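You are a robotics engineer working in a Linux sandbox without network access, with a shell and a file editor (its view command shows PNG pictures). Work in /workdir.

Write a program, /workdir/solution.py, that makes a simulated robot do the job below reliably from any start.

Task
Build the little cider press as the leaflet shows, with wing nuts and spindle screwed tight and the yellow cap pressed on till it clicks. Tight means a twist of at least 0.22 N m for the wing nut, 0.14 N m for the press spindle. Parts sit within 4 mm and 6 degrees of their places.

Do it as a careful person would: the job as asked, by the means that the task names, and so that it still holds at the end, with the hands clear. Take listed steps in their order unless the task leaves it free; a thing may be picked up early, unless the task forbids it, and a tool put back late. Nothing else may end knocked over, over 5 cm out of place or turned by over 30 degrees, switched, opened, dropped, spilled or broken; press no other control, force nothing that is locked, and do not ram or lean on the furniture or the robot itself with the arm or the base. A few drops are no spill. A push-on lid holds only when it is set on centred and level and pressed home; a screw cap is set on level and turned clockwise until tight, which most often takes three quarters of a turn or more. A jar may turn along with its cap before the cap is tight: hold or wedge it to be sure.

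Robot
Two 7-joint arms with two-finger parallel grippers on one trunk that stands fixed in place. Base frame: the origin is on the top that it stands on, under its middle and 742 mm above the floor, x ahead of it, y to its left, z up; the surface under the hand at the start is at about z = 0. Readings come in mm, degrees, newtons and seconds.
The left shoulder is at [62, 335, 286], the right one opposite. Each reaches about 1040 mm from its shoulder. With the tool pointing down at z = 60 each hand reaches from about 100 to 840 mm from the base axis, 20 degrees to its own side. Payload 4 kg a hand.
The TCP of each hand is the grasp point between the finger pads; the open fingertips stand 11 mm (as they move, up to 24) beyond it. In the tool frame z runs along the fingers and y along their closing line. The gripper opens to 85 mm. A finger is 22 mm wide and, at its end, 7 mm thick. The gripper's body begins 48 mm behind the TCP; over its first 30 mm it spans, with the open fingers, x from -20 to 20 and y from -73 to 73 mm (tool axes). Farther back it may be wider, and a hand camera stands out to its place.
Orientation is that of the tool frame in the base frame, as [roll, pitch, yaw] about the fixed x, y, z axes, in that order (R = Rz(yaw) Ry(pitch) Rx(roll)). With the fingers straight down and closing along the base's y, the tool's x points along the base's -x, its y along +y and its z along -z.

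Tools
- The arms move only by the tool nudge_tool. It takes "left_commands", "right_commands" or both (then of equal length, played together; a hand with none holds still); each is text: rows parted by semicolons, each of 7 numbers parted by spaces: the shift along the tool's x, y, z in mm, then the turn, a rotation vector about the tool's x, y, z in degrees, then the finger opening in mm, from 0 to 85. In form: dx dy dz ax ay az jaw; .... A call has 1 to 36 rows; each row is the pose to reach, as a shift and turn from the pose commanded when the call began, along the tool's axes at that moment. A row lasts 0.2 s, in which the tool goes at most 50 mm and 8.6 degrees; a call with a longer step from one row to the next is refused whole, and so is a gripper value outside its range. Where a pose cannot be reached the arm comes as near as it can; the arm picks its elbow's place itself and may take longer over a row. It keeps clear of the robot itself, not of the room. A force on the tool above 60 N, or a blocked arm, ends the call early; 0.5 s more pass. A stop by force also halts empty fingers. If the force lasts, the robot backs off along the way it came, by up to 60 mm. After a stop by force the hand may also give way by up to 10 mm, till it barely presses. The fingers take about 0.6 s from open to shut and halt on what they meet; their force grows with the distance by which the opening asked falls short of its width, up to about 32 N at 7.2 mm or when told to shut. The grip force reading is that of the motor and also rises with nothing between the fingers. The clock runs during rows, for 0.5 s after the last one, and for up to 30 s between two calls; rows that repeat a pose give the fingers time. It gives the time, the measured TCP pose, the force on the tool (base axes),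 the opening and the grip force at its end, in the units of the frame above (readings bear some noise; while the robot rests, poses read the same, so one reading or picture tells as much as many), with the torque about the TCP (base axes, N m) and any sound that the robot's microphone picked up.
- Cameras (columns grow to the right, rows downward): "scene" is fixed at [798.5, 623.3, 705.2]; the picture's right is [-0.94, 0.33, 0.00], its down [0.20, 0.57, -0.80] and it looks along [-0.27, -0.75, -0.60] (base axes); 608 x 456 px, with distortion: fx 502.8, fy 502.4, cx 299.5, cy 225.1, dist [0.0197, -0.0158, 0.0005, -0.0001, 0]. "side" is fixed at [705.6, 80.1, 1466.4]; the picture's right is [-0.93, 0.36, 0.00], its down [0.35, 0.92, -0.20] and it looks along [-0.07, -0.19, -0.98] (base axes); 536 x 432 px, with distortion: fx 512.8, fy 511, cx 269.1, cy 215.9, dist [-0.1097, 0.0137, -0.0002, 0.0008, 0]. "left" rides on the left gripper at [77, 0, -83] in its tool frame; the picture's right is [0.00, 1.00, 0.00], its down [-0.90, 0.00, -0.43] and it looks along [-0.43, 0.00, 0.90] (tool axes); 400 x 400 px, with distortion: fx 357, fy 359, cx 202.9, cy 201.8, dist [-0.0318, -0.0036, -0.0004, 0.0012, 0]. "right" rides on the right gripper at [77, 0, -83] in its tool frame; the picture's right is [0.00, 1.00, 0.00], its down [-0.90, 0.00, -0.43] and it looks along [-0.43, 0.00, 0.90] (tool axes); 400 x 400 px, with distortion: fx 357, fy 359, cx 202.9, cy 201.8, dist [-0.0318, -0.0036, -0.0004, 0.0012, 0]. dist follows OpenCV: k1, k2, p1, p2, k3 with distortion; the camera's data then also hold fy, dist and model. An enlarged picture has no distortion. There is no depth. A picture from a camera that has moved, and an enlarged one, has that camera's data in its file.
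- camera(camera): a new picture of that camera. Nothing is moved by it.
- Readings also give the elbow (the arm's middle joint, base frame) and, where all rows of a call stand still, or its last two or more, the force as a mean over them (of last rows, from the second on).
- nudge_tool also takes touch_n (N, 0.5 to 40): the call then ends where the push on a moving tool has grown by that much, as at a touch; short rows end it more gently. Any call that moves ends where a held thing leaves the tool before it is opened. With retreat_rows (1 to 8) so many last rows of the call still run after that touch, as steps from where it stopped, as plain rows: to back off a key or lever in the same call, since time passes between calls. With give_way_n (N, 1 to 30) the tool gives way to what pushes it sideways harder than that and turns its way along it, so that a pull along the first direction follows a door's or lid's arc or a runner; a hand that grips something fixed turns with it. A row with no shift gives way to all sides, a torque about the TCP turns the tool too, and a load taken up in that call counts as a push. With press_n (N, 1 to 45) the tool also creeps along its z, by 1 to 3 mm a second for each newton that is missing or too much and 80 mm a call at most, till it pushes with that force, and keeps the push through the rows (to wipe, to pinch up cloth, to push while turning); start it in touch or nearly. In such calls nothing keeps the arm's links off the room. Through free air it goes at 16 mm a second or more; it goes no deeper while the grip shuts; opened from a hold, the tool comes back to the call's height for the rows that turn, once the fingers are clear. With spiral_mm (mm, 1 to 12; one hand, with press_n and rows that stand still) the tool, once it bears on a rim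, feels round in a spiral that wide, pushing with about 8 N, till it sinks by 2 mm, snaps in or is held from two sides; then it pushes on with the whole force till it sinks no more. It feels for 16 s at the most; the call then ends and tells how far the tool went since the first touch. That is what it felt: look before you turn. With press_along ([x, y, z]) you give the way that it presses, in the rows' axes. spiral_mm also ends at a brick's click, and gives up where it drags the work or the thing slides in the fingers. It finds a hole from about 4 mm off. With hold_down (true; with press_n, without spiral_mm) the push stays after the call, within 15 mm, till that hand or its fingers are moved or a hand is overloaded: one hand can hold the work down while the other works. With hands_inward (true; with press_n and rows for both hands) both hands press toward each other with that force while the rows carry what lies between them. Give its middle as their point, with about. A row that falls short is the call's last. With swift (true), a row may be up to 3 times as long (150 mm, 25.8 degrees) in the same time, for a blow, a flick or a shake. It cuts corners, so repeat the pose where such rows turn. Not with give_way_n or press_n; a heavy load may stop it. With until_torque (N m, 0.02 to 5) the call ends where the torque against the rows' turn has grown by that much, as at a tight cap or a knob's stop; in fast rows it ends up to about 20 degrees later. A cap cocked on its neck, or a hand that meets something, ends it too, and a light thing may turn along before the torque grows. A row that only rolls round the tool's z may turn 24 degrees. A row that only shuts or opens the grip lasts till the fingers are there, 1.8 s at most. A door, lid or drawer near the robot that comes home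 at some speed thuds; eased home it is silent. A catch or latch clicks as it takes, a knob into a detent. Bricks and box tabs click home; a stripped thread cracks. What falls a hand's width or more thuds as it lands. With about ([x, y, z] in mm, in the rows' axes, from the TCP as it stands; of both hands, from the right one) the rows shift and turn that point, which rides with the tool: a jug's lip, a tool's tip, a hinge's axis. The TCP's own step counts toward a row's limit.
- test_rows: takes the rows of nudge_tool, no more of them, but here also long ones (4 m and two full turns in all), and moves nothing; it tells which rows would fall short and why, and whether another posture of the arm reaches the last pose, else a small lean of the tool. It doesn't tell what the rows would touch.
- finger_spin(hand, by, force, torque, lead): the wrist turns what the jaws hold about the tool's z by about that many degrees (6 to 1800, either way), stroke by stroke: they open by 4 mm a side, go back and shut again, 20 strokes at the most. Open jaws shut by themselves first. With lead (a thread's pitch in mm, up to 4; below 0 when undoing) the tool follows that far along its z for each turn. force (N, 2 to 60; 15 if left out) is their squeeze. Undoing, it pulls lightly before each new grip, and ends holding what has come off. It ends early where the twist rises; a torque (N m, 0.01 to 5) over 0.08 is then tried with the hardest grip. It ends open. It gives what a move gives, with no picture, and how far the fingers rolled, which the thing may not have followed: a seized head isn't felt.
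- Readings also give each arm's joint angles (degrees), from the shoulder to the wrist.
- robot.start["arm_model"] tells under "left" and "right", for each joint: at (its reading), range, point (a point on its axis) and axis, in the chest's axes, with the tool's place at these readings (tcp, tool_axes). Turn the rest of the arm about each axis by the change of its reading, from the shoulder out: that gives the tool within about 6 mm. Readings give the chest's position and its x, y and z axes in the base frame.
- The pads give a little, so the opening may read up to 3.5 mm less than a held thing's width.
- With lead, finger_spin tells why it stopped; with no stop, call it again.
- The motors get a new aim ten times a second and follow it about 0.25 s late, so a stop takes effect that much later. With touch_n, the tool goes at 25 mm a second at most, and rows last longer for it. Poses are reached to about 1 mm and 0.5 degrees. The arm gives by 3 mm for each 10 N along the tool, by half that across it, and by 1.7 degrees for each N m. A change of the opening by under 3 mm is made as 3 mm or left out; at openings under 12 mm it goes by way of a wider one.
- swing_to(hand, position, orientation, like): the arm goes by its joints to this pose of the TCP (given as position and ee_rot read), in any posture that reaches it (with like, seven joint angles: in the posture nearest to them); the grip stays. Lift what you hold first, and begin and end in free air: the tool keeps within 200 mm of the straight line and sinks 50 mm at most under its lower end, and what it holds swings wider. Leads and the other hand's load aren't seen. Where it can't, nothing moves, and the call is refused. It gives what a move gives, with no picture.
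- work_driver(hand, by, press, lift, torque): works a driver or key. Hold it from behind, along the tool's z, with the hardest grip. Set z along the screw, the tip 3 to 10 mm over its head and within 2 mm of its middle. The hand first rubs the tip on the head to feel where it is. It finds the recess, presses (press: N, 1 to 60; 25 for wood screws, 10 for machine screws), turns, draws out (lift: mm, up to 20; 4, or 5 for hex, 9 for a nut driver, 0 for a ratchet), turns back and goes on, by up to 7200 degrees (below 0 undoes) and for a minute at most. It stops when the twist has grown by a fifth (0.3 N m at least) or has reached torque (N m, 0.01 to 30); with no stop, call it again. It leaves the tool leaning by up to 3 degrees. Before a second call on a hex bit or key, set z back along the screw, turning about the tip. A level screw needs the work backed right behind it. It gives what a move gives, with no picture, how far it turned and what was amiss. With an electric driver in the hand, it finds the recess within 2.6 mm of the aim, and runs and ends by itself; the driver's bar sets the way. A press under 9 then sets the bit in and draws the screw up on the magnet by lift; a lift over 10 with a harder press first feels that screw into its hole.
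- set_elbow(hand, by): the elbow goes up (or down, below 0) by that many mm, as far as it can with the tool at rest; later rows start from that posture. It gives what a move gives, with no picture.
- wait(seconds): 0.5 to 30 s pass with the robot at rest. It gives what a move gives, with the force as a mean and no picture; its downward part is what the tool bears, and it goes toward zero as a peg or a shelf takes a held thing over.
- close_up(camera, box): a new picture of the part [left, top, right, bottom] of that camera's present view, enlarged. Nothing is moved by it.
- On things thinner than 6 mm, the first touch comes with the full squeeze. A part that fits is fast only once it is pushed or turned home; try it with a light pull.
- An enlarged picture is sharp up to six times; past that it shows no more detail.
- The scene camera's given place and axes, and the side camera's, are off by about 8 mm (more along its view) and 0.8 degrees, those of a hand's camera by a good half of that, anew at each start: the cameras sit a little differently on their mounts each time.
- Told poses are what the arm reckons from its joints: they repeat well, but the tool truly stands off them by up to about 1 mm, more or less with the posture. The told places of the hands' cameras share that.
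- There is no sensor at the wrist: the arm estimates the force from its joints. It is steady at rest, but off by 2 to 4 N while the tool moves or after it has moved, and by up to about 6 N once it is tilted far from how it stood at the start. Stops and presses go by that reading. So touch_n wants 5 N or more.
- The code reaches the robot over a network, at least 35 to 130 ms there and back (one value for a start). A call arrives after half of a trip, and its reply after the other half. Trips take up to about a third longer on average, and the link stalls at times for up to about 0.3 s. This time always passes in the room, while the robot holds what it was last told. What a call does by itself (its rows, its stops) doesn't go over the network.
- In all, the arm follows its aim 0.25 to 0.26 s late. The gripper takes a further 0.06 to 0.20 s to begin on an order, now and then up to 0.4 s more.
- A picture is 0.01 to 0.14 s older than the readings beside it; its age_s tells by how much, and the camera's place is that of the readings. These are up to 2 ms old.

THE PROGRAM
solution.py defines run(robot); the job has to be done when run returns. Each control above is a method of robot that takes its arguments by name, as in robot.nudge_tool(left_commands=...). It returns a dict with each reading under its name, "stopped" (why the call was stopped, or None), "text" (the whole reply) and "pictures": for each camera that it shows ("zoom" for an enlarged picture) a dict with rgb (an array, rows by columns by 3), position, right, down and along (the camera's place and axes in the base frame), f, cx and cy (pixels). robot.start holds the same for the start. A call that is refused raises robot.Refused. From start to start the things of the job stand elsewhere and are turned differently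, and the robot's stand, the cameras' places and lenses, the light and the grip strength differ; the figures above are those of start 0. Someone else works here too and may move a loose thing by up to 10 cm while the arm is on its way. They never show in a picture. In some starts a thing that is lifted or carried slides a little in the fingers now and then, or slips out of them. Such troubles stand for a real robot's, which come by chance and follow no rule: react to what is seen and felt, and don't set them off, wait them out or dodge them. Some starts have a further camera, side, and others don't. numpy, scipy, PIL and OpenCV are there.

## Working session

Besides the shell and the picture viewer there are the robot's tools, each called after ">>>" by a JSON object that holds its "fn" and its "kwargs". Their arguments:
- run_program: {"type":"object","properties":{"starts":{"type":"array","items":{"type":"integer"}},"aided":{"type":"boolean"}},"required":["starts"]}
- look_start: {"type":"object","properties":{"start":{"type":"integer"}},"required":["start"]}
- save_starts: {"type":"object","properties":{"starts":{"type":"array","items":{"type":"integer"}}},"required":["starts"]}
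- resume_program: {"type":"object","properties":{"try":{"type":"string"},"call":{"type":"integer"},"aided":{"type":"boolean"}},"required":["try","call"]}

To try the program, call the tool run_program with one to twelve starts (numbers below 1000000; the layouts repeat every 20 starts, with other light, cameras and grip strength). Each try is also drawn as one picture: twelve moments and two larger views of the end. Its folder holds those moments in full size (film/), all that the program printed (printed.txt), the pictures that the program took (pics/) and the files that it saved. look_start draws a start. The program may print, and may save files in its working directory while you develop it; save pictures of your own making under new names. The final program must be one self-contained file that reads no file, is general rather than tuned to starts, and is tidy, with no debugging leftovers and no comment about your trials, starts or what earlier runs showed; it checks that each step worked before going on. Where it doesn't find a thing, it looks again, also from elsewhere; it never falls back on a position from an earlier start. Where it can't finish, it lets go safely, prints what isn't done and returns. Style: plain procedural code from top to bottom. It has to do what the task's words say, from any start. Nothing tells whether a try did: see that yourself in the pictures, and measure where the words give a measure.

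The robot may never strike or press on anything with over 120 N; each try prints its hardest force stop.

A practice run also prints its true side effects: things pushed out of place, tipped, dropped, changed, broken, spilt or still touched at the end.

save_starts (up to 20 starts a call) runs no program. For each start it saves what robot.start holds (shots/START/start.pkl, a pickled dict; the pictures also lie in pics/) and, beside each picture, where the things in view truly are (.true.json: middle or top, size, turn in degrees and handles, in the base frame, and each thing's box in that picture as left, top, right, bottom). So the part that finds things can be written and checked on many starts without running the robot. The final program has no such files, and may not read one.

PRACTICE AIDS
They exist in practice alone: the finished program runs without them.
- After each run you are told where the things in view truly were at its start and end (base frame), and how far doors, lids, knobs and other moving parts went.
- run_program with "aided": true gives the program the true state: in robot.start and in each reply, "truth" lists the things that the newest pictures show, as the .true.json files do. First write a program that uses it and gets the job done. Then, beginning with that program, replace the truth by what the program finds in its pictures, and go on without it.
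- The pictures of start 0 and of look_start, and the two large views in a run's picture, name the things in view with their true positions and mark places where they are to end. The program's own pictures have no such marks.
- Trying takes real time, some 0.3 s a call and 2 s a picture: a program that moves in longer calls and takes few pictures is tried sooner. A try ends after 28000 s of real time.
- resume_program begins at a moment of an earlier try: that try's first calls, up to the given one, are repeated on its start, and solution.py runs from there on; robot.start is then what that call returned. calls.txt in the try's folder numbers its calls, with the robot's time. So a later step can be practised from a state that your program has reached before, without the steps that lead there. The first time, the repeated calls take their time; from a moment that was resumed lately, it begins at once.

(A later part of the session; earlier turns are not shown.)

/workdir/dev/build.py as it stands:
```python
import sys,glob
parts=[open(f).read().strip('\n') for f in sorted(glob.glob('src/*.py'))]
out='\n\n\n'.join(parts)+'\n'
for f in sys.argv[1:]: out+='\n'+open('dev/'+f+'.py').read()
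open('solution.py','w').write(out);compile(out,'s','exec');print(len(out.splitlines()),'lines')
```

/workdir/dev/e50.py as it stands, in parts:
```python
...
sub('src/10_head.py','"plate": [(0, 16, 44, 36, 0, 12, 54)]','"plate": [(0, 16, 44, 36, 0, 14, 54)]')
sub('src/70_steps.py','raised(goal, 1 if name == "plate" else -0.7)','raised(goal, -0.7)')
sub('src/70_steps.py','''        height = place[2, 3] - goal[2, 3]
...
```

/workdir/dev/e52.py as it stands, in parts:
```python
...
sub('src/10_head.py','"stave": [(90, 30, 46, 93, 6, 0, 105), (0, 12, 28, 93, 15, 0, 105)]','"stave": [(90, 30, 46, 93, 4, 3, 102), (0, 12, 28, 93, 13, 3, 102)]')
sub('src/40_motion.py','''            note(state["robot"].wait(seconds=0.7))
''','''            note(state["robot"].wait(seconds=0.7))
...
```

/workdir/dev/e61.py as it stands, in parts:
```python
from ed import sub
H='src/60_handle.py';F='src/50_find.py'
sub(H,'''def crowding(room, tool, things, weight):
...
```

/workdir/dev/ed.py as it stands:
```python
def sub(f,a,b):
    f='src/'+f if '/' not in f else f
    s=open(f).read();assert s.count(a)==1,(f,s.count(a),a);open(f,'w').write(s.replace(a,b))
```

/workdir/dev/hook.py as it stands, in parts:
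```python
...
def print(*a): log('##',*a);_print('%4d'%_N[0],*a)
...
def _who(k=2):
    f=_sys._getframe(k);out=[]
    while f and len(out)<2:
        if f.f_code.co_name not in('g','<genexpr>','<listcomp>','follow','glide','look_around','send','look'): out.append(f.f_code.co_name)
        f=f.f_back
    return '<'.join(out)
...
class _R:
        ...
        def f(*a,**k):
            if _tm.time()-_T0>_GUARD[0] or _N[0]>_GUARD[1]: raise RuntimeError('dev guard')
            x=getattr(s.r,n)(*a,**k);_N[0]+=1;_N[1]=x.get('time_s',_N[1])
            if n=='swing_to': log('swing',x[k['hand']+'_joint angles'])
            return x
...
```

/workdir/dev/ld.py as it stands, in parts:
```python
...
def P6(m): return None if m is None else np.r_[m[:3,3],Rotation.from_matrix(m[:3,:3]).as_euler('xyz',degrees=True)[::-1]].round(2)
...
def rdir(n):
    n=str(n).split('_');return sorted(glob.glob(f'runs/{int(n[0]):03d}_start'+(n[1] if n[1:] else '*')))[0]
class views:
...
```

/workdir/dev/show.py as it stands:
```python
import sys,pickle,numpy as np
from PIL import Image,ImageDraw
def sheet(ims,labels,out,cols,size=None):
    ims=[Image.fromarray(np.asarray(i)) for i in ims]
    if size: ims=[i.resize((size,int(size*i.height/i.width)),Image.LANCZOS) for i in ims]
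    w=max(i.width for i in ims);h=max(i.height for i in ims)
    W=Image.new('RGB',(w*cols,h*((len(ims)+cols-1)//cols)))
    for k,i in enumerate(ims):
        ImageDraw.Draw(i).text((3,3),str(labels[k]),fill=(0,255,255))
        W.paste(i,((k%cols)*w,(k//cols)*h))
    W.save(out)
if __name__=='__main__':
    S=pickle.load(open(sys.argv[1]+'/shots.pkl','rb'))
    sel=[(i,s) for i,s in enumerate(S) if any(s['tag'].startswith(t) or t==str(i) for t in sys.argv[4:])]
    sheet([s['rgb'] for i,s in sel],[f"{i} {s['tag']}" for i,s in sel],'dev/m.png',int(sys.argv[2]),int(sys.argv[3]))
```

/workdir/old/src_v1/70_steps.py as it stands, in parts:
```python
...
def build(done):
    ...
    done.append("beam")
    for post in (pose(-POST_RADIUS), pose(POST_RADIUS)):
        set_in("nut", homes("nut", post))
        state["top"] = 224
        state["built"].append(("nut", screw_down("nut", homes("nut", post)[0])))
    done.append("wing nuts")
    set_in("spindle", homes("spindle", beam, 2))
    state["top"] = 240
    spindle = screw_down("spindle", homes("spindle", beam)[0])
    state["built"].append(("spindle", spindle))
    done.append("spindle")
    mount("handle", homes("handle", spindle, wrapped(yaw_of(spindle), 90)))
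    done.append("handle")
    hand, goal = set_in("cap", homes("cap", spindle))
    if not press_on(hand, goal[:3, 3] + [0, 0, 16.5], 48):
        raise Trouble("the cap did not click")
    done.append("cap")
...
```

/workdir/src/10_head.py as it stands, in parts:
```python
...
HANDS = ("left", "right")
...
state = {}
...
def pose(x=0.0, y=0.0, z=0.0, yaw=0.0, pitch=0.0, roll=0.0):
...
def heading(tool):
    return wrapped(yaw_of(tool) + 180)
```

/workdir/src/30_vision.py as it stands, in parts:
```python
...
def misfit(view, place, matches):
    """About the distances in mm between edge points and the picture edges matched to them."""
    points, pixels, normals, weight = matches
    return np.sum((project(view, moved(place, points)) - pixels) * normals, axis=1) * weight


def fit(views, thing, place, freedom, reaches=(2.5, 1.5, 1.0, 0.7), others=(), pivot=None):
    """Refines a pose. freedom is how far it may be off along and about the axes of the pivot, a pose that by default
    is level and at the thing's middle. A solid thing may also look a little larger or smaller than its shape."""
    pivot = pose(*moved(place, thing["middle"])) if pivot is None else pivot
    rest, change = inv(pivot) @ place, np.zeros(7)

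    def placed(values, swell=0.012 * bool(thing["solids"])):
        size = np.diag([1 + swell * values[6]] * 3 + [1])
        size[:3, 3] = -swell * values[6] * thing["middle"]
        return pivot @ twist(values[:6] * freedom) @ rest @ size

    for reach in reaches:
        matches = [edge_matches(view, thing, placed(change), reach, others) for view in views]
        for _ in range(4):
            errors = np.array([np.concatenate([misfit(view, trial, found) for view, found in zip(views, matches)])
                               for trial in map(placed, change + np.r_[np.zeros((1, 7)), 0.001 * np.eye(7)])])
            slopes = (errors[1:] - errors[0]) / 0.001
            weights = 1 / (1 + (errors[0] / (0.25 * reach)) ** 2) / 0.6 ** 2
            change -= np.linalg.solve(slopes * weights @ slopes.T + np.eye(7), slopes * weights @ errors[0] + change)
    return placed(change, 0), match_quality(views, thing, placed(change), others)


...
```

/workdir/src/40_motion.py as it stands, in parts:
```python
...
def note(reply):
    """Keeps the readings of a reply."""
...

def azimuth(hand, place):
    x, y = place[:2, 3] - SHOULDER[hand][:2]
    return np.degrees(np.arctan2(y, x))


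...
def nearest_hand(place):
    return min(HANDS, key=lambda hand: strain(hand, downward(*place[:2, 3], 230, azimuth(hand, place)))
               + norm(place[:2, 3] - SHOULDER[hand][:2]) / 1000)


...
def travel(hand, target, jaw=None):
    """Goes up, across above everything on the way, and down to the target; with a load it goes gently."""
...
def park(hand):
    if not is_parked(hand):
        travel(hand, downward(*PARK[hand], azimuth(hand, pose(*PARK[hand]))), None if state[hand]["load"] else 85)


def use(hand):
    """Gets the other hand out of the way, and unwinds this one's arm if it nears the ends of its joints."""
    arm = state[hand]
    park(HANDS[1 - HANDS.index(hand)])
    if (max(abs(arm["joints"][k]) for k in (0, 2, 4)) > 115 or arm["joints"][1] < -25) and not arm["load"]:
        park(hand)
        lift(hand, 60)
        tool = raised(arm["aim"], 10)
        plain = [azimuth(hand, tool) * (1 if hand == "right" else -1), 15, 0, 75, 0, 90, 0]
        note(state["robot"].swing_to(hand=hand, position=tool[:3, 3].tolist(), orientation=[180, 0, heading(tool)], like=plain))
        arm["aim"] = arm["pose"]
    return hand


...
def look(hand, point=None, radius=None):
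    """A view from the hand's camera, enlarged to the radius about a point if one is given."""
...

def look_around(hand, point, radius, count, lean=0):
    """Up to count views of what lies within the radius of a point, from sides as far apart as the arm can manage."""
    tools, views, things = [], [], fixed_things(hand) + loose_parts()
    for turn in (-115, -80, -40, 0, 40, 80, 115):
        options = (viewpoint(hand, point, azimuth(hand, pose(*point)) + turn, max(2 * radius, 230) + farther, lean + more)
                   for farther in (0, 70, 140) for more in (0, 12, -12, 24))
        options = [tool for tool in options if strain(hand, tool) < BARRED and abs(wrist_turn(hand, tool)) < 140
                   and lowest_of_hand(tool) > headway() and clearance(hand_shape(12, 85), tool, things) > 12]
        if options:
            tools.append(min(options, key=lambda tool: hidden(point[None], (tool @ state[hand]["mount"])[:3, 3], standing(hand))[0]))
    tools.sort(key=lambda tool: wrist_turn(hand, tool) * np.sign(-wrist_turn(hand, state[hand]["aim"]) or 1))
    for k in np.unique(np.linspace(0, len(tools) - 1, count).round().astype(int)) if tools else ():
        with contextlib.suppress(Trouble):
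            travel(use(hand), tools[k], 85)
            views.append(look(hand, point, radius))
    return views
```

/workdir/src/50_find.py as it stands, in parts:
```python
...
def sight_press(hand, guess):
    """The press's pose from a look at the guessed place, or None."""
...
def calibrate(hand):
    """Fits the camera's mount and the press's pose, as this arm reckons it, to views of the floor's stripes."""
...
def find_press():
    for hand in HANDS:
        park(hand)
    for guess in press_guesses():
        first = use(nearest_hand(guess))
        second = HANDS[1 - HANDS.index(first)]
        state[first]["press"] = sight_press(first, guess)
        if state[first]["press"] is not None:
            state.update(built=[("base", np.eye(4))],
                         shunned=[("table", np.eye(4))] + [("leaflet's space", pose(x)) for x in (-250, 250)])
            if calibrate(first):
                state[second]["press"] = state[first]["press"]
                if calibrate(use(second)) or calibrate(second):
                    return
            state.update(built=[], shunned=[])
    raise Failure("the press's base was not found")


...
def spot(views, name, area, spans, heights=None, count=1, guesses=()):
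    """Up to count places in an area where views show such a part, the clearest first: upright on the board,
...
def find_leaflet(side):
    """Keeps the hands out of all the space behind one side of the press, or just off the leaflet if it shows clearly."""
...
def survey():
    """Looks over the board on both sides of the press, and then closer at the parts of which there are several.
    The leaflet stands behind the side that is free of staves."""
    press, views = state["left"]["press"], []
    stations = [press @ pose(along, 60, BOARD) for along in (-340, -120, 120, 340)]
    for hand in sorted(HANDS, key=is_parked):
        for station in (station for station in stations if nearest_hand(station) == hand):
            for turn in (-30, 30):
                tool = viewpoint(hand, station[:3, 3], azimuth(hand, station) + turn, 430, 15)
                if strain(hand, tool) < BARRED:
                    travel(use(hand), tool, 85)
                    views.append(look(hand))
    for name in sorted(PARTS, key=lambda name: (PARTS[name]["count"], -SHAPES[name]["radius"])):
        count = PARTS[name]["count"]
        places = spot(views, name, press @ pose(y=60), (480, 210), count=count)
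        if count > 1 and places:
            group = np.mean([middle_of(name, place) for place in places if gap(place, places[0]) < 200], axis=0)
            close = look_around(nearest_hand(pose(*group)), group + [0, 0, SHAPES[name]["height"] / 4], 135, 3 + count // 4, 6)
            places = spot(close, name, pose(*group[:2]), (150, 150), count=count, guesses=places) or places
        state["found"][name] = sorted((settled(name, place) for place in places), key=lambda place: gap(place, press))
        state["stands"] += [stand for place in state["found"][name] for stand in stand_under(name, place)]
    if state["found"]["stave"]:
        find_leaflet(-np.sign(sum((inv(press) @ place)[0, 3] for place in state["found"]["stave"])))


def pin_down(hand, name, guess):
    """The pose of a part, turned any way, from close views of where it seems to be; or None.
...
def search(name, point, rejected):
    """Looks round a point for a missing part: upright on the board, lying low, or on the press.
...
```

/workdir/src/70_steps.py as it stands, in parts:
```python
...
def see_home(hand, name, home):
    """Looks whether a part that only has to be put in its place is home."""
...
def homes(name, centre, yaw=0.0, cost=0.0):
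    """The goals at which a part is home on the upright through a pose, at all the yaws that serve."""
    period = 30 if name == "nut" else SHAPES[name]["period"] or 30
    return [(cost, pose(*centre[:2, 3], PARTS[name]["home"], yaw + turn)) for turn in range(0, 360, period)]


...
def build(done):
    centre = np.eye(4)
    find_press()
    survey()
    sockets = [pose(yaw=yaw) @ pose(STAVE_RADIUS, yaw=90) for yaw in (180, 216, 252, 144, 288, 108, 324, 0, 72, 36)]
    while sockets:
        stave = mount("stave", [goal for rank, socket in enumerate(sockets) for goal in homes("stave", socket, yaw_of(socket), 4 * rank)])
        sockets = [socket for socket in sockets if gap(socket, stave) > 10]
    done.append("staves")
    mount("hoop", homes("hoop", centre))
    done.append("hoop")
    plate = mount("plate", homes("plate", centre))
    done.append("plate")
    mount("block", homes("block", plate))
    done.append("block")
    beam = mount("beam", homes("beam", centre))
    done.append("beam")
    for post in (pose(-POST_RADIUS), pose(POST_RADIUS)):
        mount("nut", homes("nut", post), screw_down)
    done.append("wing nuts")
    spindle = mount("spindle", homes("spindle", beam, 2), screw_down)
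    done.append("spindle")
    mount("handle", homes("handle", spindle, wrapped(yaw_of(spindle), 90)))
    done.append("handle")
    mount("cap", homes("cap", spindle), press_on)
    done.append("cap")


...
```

View /workdir/runs/030_start64/film.png

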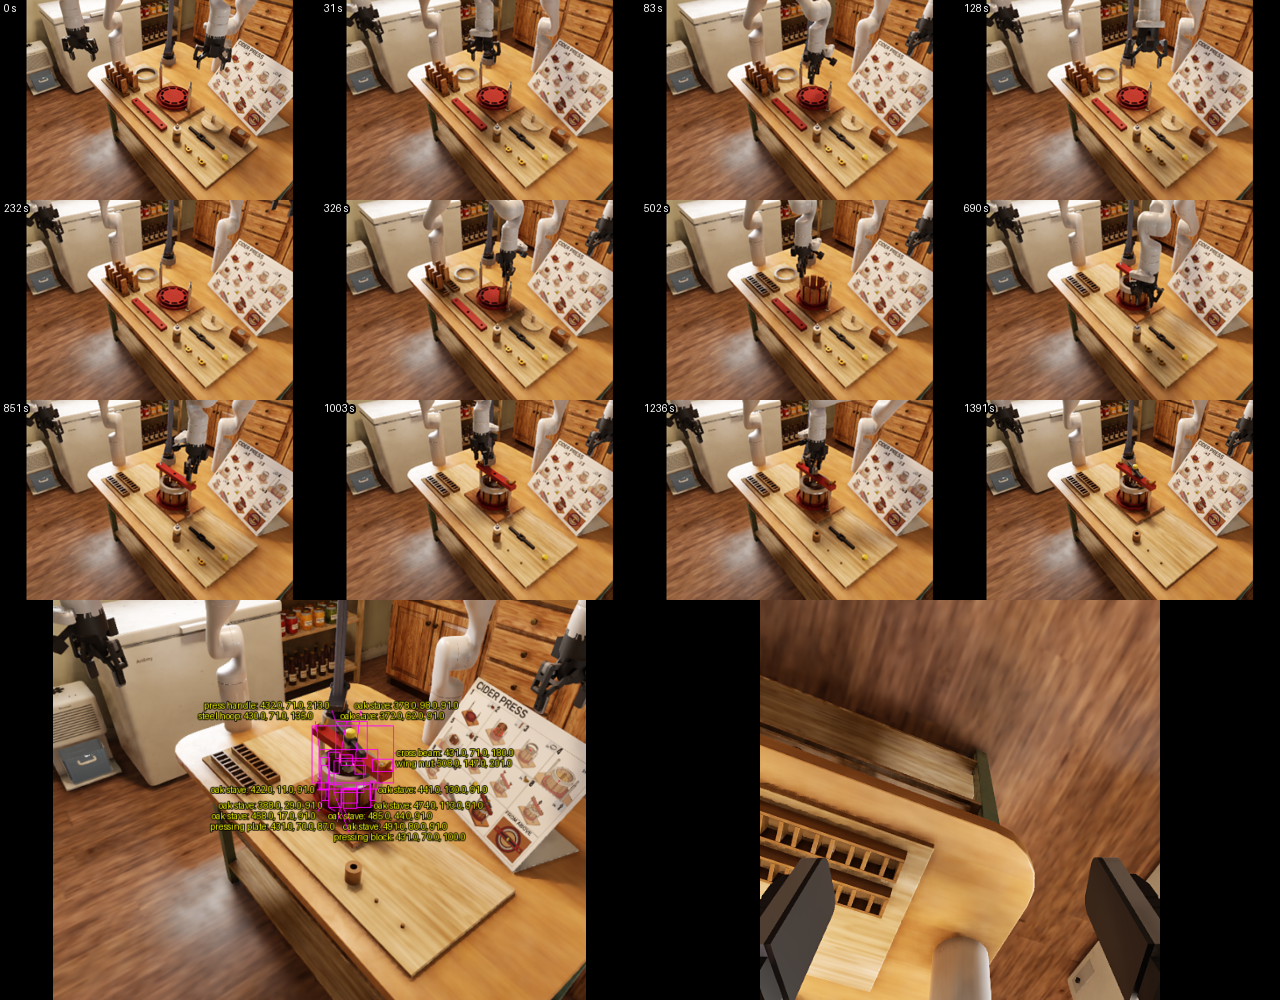

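```bash
cd /workdir && cat dev/st.py | head -30; cat dev/tq.py | head -30; python3 dev/st.py 030 2>&1 | tail -40 | cut -c1-200; python3 dev/tq.py 030 2>&1 | cut -c1-250 | tail -40
```

```text
import sys,re,glob,collections
for d in sorted(sum([glob.glob(f'runs/{r}_start*') for r in sys.argv[1:]],[])):
    L=open(d+'/log.txt').read().splitlines();cur=None;out=[];n=0;calls=[]
    for l in L:
        m=re.match(r'\s*(\d+)\s+\S+ ===== (\w+)',l)
        if m: out.append([m[2],0,int(m[1])])
        if 'measure_hold' in l and out: out[-1][1]+=1
    print(d[5:],' '.join(f'{n[:3]}{k}' for n,k,_ in out),'calls',L[-1].split()[0])
import sys,re,glob,numpy as np
for d in sorted(sum([glob.glob(f'runs/{r}_start*') for r in sys.argv[1:]],[])):
    cur=None;T=[];E=[];print(d)
    for l in open(d+'/log.txt'):
        m=re.match(r'\s*(\d+)\s+\S+ ===== (\w+)',l)
        if m: cur=m[2]
        if 'send tighten' in l:
            T.append(float(re.search(r'T \[(.*?)\]',l)[1].split()[2]));E.append(float(re.search(r' e \[(.*?)\]',l)[1].split()[5]));w=re.search(r' w (\S+)',l)[1]
        m=re.search(r"tighten \('(\w+)', (\S+)\) (\w+)",l)
        if m:
            t=np.array(T)-float(m[2]);print(' ',cur,m[1],m[3],'n',len(t),'w',w,'T',t[-12:].round(2).tolist(),'mean %.2f'%t[-12:].mean(),'lag',E[-6:]);T=[];E=[]
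030_start54 sta1 sta1 sta1 sta1 sta1 sta0 sta1 sta1 sta1 sta1 sta1 hoo1 pla1 blo1 bea1 nut1 nut1 spi0 spi1 han1 cap1 calls 908
030_start55 sta1 sta1 sta1 sta1 sta1 sta1 sta1 sta1 sta1 sta1 hoo1 pla1 blo1 bea1 nut2 nut1 spi1 han1 cap1 calls 886
030_start56 sta1 sta1 sta1 sta1 sta1 sta1 sta1 sta1 sta1 sta1 hoo1 pla1 blo1 bea1 nut1 nut1 spi1 han1 cap1 calls 829
030_start57 sta1 sta1 sta1 sta1 sta1 sta1 sta1 sta1 sta1 sta1 hoo1 pla1 blo1 bea1 nut1 nut1 spi1 han1 cap1 calls 856
030_start58 sta1 sta1 sta1 sta1 sta1 sta1 sta2 sta1 sta1 sta1 hoo1 pla1 blo1 bea1 nut1 nut1 spi1 han1 cap1 calls 856
030_start59 sta1 sta1 sta1 sta1 sta1 sta1 sta1 sta1 sta1 sta1 hoo1 pla1 blo1 bea1 nut1 nut2 spi0 spi1 han1 cap1 calls 804
030_start60 sta1 sta0 sta0 sta1 sta1 sta1 sta1 sta1 sta1 sta1 sta1 sta1 hoo1 pla1 blo1 bea1 nut1 nut1 spi1 han1 cap1 calls 880
030_start61 sta1 sta1 sta1 sta1 sta1 sta1 sta1 sta1 sta1 sta0 sta1 hoo0 hoo1 pla1 blo1 bea1 nut1 nut2 spi1 han1 cap1 calls 924
030_start62 sta1 sta1 sta1 sta1 sta1 sta1 sta1 sta1 sta1 sta1 hoo1 pla1 blo1 bea1 nut1 nut1 spi1 han1 cap1 calls 802
030_start63 sta1 sta1 sta1 sta1 sta1 sta1 sta1 sta1 sta1 sta1 hoo0 hoo1 pla1 blo1 bea1 nut2 nut1 spi0 spi1 han1 cap1 calls 824
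030_start64 sta1 sta1 sta1 sta1 sta1 sta1 sta1 sta1 sta1 sta1 hoo1 pla1 blo1 bea1 nut1 nut1 spi1 han1 cap2 calls 832
030_start65 sta1 sta1 sta1 sta1 sta1 sta1 sta1 sta1 sta1 sta1 hoo1 pla1 blo1 bea1 nut1 nut1 spi1 han1 cap1 calls 847
  nut left False n 24 w 20.0 T [0.09, 0.02, -0.04, 0.13, 0.04, 0.05, 0.21, 0.02, 0.01, 0.1, 0.0, 0.02] mean 0.05 lag [-0.4, -0.2, -0.1, -0.1, -0.2, -0.1]
  nut left True n 11 w 19.6 T [0.07, 0.15, 0.02, 0.03, -0.22, 0.2, 0.36, 0.31, 0.57, 0.38, 0.67] mean 0.23 lag [-0.5, -1.0, -0.6, -0.9, -1.0, -1.3]
  nut right True n 11 w 19.6 T [0.04, -0.14, -0.22, -0.07, -0.1, 0.29, 0.46, 0.18, 0.06, 0.58, 0.4] mean 0.13 lag [-0.4, -0.8, -0.5, -0.7, -1.1, -1.3]
  spindle left True n 5 w 12.8 T [0.31, 0.27, 0.22, 0.31, 0.52] mean 0.33 lag [-0.4, -0.6, -0.6, -0.9, -1.0]
runs/030_start58
  nut right True n 14 w 20.4 T [-0.1, -0.08, -0.08, 0.19, 0.28, 0.3, 0.29, 0.3, 0.38, 0.39, 0.54, 0.76] mean 0.26 lag [-0.6, -0.6, -0.9, -0.8, -1.1, -1.4]
  nut right True n 13 w 20.4 T [0.06, 0.06, -0.11, -0.07, 0.14, 0.25, 0.24, 0.08, 0.18, 0.4, 0.48, 0.69] mean 0.20 lag [-0.4, -0.7, -0.9, -0.9, -1.2, -1.4]
  spindle right False n 24 w 12.0 T [0.17, 0.14, -0.05, 0.01, 0.05, 0.08, -0.02, 0.03, 0.01, 0.07, 0.02, 0.13] mean 0.05 lag [-0.2, 0.2, -0.1, 0.0, 0.1, -0.2]
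  spindle right True n 5 w 13.7 T [0.16, 0.26, 0.3, 0.36, 0.32] mean 0.28 lag [-0.4, -0.9, -0.6, -1.0, -0.6]
runs/030_start59
  nut right True n 10 w 19.8 T [0.17, 0.01, 0.08, -0.08, -0.05, 0.15, 0.42, 0.26, 0.45, 0.67] mean 0.21 lag [-0.3, -0.6, -1.0, -0.9, -1.1, -1.2]
  nut right True n 12 w 19.8 T [-0.11, -0.06, -0.08, -0.06, -0.1, 0.11, 0.33, 0.33, 0.11, 0.31, 0.59, 0.51] mean 0.16 lag [-0.8, -0.5, -0.6, -0.8, -1.1, -1.2]
  spindle right True n 4 w 14.1 T [0.15, 0.47, 0.29, 0.35] mean 0.32 lag [-0.5, -1.1, -0.8, -0.8]
runs/030_start60
  nut right True n 12 w 19.5 T [0.08, -0.05, -0.12, -0.17, -0.05, 0.11, 0.18, 0.24, 0.19, 0.3, 0.39, 0.62] mean 0.14 lag [-0.2, -0.5, -0.5, -0.4, -0.6, -0.9]
  nut right True n 10 w 20.1 T [-0.04, 0.08, 0.03, -0.02, -0.16, 0.1, 0.22, 0.28, 0.67, 0.78] mean 0.19 lag [-0.0, -0.6, -0.8, -0.5, -0.9, -1.8]
  spindle right True n 3 w 13.5 T [0.25, 0.55, 0.46] mean 0.42 lag [-0.5, -1.2, -0.8]
runs/030_start61
  nut right True n 10 w 19.6 T [-0.01, -0.04, -0.19, -0.12, -0.11, 0.06, 0.31, 0.19, 0.56, 0.62] mean 0.13 lag [0.2, -0.4, -0.6, -0.7, -0.9, -1.2]
  nut right True n 11 w 19.6 T [-0.08, -0.29, -0.31, -0.27, -0.17, 0.0, 0.27, 0.17, 0.25, 0.48, 0.59] mean 0.06 lag [-0.4, -0.8, -0.8, -0.7, -1.0, -1.2]
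  spindle right False n 24 w 12.0 T [0.07, 0.11, 0.12, 0.11, 0.03, 0.06, 0.09, 0.12, 0.11, 0.06, 0.05, 0.04] mean 0.08 lag [-0.2, -0.3, -0.3, -0.2, -0.3, -0.3]
  spindle right True n 3 w 12.3 T [0.24, 0.27, 0.61] mean 0.37 lag [-0.6, -0.7, -1.4]
runs/030_start62
  nut left True n 11 w 19.6 T [0.08, 0.01, 0.02, -0.05, -0.09, 0.15, 0.16, 0.17, 0.36, 0.48, 0.49] mean 0.16 lag [-0.7, -0.8, -0.5, -0.7, -1.0, -1.2]
  nut right True n 11 w 19.6 T [-0.02, 0.11, 0.12, 0.0, -0.16, 0.24, 0.44, 0.22, 0.38, 0.51, 0.64] mean 0.23 lag [-0.7, -0.8, -0.6, -0.9, -0.9, -0.9]
  spindle right True n 5 w 13.6 T [0.18, 0.24, 0.2, 0.51, 0.42] mean 0.31 lag [-0.6, -0.8, -0.8, -1.1, -1.1]
runs/030_start63
  nut left True n 11 w 19.6 T [-0.01, -0.03, 0.02, -0.11, -0.23, 0.07, 0.22, 0.29, 0.32, 0.43, 0.68] mean 0.15 lag [-0.5, -1.1, -0.8, -1.1, -1.2, -1.3]
  nut right True n 10 w 19.6 T [0.09, 0.02, -0.06, -0.19, 0.03, 0.22, 0.44, 0.29, 0.44, 0.53] mean 0.18 lag [-0.2, -0.7, -0.8, -0.9, -1.1, -1.1]
  spindle left True n 3 w 12.7 T [0.14, 0.28, 0.6] mean 0.34 lag [-0.7, -1.0, -1.4]
runs/030_start64
  nut left True n 11 w 19.7 T [0.15, 0.19, 0.12, 0.04, -0.08, 0.16, 0.35, 0.19, 0.48, 0.41, 0.59] mean 0.24 lag [-0.3, -0.7, -0.5, -0.7, -0.8, -1.0]
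  nut right False n 24 w 20.1 T [-0.15, -0.08, 0.0, 0.03, 0.24, 0.03, -0.05, 0.1, -0.09, 0.11, 0.13, 0.02] mean 0.02 lag [-0.1, -0.1, -0.1, -0.2, -0.3, -0.0]
  nut right True n 13 w 19.7 T [0.03, -0.16, -0.04, 0.12, 0.18, 0.19, 0.36, 0.42, 0.33, 0.31, 0.57, 0.68] mean 0.25 lag [-0.4, -0.3, -0.3, -0.5, -0.9, -0.9]
  spindle left True n 3 w 12.9 T [0.37, 0.24, 0.68] mean 0.43 lag [-0.6, -0.6, -0.8]
runs/030_start65
  nut left True n 11 w 19.5 T [-0.3, 0.08, -0.06, -0.21, 0.11, 0.31, 0.33, 0.39, 0.22, 0.46, 0.81] mean 0.19 lag [-0.5, -0.9, -0.5, -0.8, -1.1, -1.2]
  nut right True n 9 w 19.5 T [0.14, 0.1, 0.05, 0.03, -0.03, 0.2, 0.44, 0.34, 0.72] mean 0.22 lag [0.1, 0.0, -0.5, -1.0, -0.8, -1.1]
  spindle left False n 24 w 12.0 T [-0.02, -0.08, -0.01, 0.1, -0.08, -0.06, 0.02, 0.12, -0.02, -0.02, 0.02, 0.08] mean 0.00 lag [0.1, -0.2, 0.1, -0.3, 0.0, -0.3]
  spindle left True n 6 w 12.7 T [0.18, 0.2, 0.24, 0.18, 0.49, 0.73] mean 0.34 lag [-0.4, -0.6, -0.6, -0.7, -0.9, -1.3]
```

```bash
cd /workdir && cat > dev/t68.py <<'E'
from ld import *
import ld,traceback
def load():
    state.clear();state.update(pickle.load(open(sorted(glob.glob(rdir('30_64')+'/state_1??.pkl'))[0],'rb')))
ld.look_around=lambda *a,**k:[]
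ld.use=lambda h:h
def T(label,f):
    load()
    try: t=time.time();r=f();print(label,'ok',r if not isinstance(r,np.ndarray) else P6(r),'%.0fs'%(time.time()-t),flush=True)
    except Failure as e: print(label,'Failure',e)
    except Exception: print(label,'EXC',traceback.format_exc().splitlines()[-1])
load();P=state['left']['press']
T('pin_down',lambda:pin_down('left','stave',P@pose(150,50,12)))
T('pin_down nut',lambda:pin_down('left','nut',P@pose(150,50,12)))
T('leaflet',lambda:find_leaflet(-1))
T('spot',lambda:spot([],'nut',P,(150,150),count=2,guesses=[P@pose(150,50,12)]))
T('see_home',lambda:see_home('left','hoop',pose(z=123)))
T('search',lambda:search('nut',P[:3,3],[]))
E
timeout 500 python3 dev/t68.py
```

```text
pin_down EXC ValueError: need at least one array to concatenate
pin_down nut EXC ValueError: need at least one array to concatenate
leaflet EXC ValueError: need at least one array to concatenate
spot EXC ValueError: need at least one array to concatenate
see_home Failure the hoop is not home
search ok False 0s
```

```bash
cd /workdir && cp -r src old/src_030 && cat dev/ed.py && cat > dev/e70.py <<'E'
from ed import sub
sub('src/30_vision.py','''np.array([np.concatenate([misfit(view, trial, found) for view, found in zip(views, matches)])''',
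'''np.array([np.concatenate([[]] + [misfit(view, trial, found) for view, found in zip(views, matches)])''')
sub('src/40_motion.py','''        note(state["robot"].swing_to(hand=hand, position=tool[:3, 3].tolist(), orientation=[180, 0, heading(tool)], like=plain))
''','''        with contextlib.suppress(state["robot"].Refused):
            note(state["robot"].swing_to(hand=hand, position=tool[:3, 3].tolist(), orientation=[180, 0, heading(tool)], like=plain))
''')
sub('src/50_find.py','''        first = use(nearest_hand(guess))
        second = HANDS[1 - HANDS.index(first)]
        state[first]["press"] = sight_press(first, guess)
        if state[first]["press"] is not None:
            state.update(built=[("base", np.eye(4))],
                         shunned=[("table", np.eye(4))] + [("leaflet's space", pose(x)) for x in (-250, 250)])
            if calibrate(first):
                state[second]["press"] = state[first]["press"]
                if calibrate(use(second)) or calibrate(second):
                    return
            state.update(built=[], shunned=[])
''','''        with contextlib.suppress(Trouble):
            first = use(nearest_hand(guess))
            second = other_hand(first)
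            state[first]["press"] = sight_press(first, guess)
            if state[first]["press"] is not None:
                state.update(built=[("base", np.eye(4))],
                             shunned=[("table", np.eye(4))] + [("leaflet's space", pose(x)) for x in (-250, 250)])
                if calibrate(first):
                    state[second]["press"] = state[first]["press"]
                    if calibrate(use(second)) or calibrate(second):
                        return
        state.update(built=[], shunned=[])
''')
sub('src/40_motion.py','''    park(HANDS[1 - HANDS.index(hand)])
''','''    park(other_hand(hand))
''')
sub('src/40_motion.py','''def azimuth(hand, place):''','''def other_hand(hand):
    return HANDS[1 - HANDS.index(hand)]


def azimuth(hand, place):''')
sub('src/50_find.py','''                    travel(use(hand), tool, 85)
                    views.append(look(hand))
''','''                    views += look_from(hand, tool)
''')
sub('src/40_motion.py','''        with contextlib.suppress(Trouble):
            travel(use(hand), tools[k], 85)
            views.append(look(hand, point, radius))
''','''        views += look_from(hand, tools[k], point, radius)
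''')
sub('src/40_motion.py','''def look_around(''','''def look_from(hand, tool, point=None, radius=None):
    """A list of the view from a tool pose; it is empty if the hand does not get there."""
    try:
        travel(use(hand), tool, 85)
    except Trouble:
        return []
    return [look(hand, point, radius)]


def look_around(''')
sub('src/70_steps.py','homes("spindle", beam, 2)','homes("spindle", beam)')
E
PYTHONPATH=dev python3 dev/e70.py && sed -i "s/'look_around','send'/'look_around','look_from','send'/" dev/hook.py && timeout 500 python3 dev/t68.py; diff -r old/src_030 src | head -100
```

```text
def sub(f,a,b):
    f='src/'+f if '/' not in f else f
    s=open(f).read();assert s.count(a)==1,(f,s.count(a),a);open(f,'w').write(s.replace(a,b))
pin_down ok None 0s
pin_down nut ok None 0s
leaflet ok None 0s
spot ok [] 0s
see_home Failure the hoop is not home
search ok False 0s
diff -r old/src_030/30_vision.py src/30_vision.py
122c122
<             errors = np.array([np.concatenate([misfit(view, trial, found) for view, found in zip(views, matches)])
---
>             errors = np.array([np.concatenate([[]] + [misfit(view, trial, found) for view, found in zip(views, matches)])
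diff -r old/src_030/40_motion.py src/40_motion.py
70a71,74
> def other_hand(hand):
>     return HANDS[1 - HANDS.index(hand)]
> 
> 
237c241
<     park(HANDS[1 - HANDS.index(hand)])
---
>     park(other_hand(hand))
243c247,248
<         note(state["robot"].swing_to(hand=hand, position=tool[:3, 3].tolist(), orientation=[180, 0, heading(tool)], like=plain))
---
>         with contextlib.suppress(state["robot"].Refused):
>             note(state["robot"].swing_to(hand=hand, position=tool[:3, 3].tolist(), orientation=[180, 0, heading(tool)], like=plain))
275a281,289
> def look_from(hand, tool, point=None, radius=None):
>     """A list of the view from a tool pose; it is empty if the hand does not get there."""
>     try:
>         travel(use(hand), tool, 85)
>     except Trouble:
>         return []
>     return [look(hand, point, radius)]
> 
> 
288,290c302
<         with contextlib.suppress(Trouble):
<             travel(use(hand), tools[k], 85)
<             views.append(look(hand, point, radius))
---
>         views += look_from(hand, tools[k], point, radius)
diff -r old/src_030/50_find.py src/50_find.py
79,89c79,90
<         first = use(nearest_hand(guess))
<         second = HANDS[1 - HANDS.index(first)]
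<         state[first]["press"] = sight_press(first, guess)
<         if state[first]["press"] is not None:
<             state.update(built=[("base", np.eye(4))],
<                          shunned=[("table", np.eye(4))] + [("leaflet's space", pose(x)) for x in (-250, 250)])
<             if calibrate(first):
<                 state[second]["press"] = state[first]["press"]
<                 if calibrate(use(second)) or calibrate(second):
<                     return
<             state.update(built=[], shunned=[])
---
>         with contextlib.suppress(Trouble):
>             first = use(nearest_hand(guess))
>             second = other_hand(first)
>             state[first]["press"] = sight_press(first, guess)
>             if state[first]["press"] is not None:
>                 state.update(built=[("base", np.eye(4))],
>                              shunned=[("table", np.eye(4))] + [("leaflet's space", pose(x)) for x in (-250, 250)])
>                 if calibrate(first):
>                     state[second]["press"] = state[first]["press"]
>                     if calibrate(use(second)) or calibrate(second):
>                         return
>         state.update(built=[], shunned=[])
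187,188c188
<                     travel(use(hand), tool, 85)
<                     views.append(look(hand))
---
>                     views += look_from(hand, tool)
diff -r old/src_030/70_steps.py src/70_steps.py
169c169
<     spindle = mount("spindle", homes("spindle", beam, 2), screw_down)
---
>     spindle = mount("spindle", homes("spindle", beam), screw_down)
```

```bash
cd /workdir && python3 dev/build.py && grep -n -i -E "debug|trial|run [0-9]|start [0-9]|todo|pickle|open\(" solution.py; awk 'length>140' solution.py | wc -l; awk '{ if (length>m) m=length } END {print m}' solution.py
```

```text
1663 lines
483:            errors = np.array([np.concatenate([[]] + [misfit(view, trial, found) for view, found in zip(views, matches)])
484:                               for trial in map(placed, change + np.r_[np.zeros((1, 7)), 0.001 * np.eye(7)])])
6
146
```

```bash
cd /workdir && awk 'length>132 {print FILENAME":"FNR": "length": "$0}' src/*.py
```

```text
src/10_head.py:69: 140:     "spindle": {"lead": 1.75, "alarm": 0.28, "limits": ((1, 0.65), (2, 0.42), (5, 0.3)), "loose": (32, 46, 59.5), "seated": (12, 34, 74.5)},
src/20_shapes.py:61: 133:     return solid([[side * x, y, z] for x, z in ((9, 3.2), (19.5, 8.2), (21.8, 20.7), (16, 22.7), (9, 11.7)) for y in (-1.7, 1.7)], 2)
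src/20_shapes.py:216: 134:     return [group[np.linspace(0, len(group) - 1, min(len(group), 32)).astype(int)] for group in (rows[lengthwise], rows[~lengthwise])]
src/30_vision.py:187: 135:         cv2.circle(best[level], (int(column), int(row)), int(min(apart or max(9, thing["radius"] / 4), spans[0] / 3) / step), -999, -1)
src/40_motion.py:96: 134:     return np.degrees([np.arctan2(turn[1, 2], turn[0, 2]), np.arccos(np.clip(turn[2, 2], -1, 1)), np.arctan2(turn[2, 1], turn[2, 0])])
src/40_motion.py:107: 142:     if lean > STEEPEST_LEAN or not 265 < norm(offset) < REACH or norm(offset[:2]) < 150 or offset[0] < 30 or crossing > 100 + offset[0] * 0.6:
src/40_motion.py:202: 133:         bowed = arched(hand, [pose(*side * bow * np.sin(share)) @ tool for tool, share in zip(way, np.linspace(0, np.pi, len(way)))])
src/40_motion.py:213: 134:     swing = wrist_turn(hand, target) - joint - wrapped(wrist_turn(hand, start) - joint) + azimuth(hand, target) - azimuth(hand, start)
src/40_motion.py:216: 133:     shares = np.linspace(0, 1, int(max(gap(start, target) / (17 if arm["load"] else 30), (abs(swing) + norm(last - first)) / 7)) + 2)
src/40_motion.py:217: 135:     way = [downward(*(start + share * (target - start))[:3, 3], heading(start) + share * swing) @ twist(first + share * (last - first))
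src/40_motion.py:299: 133:             tools.append(min(options, key=lambda tool: hidden(point[None], (tool @ state[hand]["mount"])[:3, 3], standing(hand))[0]))
src/50_find.py:136: 144:         return [top @ pose(pitch=pitch, roll=roll) @ pose(z=-thing["height"]) for pitch, roll in itertools.product(range(-12, 13, 4), repeat=2)]
src/60_handle.py:40: 142:                     yield (12 if name == "nut" else 6) * rank + abs(x) / 8 + 3 * bool(up) + abs(up) / 3 + 2 * max(0, 8 - stretch), pinch, grip
src/60_handle.py:86: 138:         camera, way = tool @ state[hand]["mount"], [tool @ pose(z=-back) for back in np.linspace(0, stand_off(name, pinch, grip) + 35, 3)]
src/60_handle.py:118: 142:             if cdist(moved(goal, thing["points"][::4])[:, :2], taken[norm(taken - spot, axis=1) < thing["radius"] + 12]).min(initial=99) > 12:
src/60_handle.py:143: 146:     way = max(circle(40, 0, sides=12), key=lambda way: sum(min(50, cdist((points + share * way)[::3, :2], tall).min()) for share in (0.2, 0.5, 1))
src/60_handle.py:157: 135:             send(hand, between(state[hand]["aim"], pose(*way) @ state[hand]["aim"], 2), press_n=6, press_along=(-tool[2, :3]).tolist())
src/60_handle.py:220: 146:         slides = np.array([pads @ pose(x, 0, z, yaw, pitch) for x in aside for z in range(-5, 15) for yaw in yaws for pitch in range(-24, 25, 2)])
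src/60_handle.py:260: 135:                           if clearance(hand_shape(width, width + 9), raised(goal @ arm["grip"], depth), standing(hand)) > 1.2), BARRED)
src/70_steps.py:110: 138:             if clicked() or arm["force"][2] - idle > 50 or send(hand, [raised(arm["aim"], -1), *[raised(arm["aim"], -2)] * 3])["stopped"]:
src/70_steps.py:155: 138:         stave = mount("stave", [goal for rank, socket in enumerate(sockets) for goal in homes("stave", socket, yaw_of(socket), 4 * rank)])
src/70_steps.py:189: 135:     left = [step for step in ("staves", "hoop", "plate", "block", "beam", "wing nuts", "spindle", "handle", "cap") if step not in done]
```

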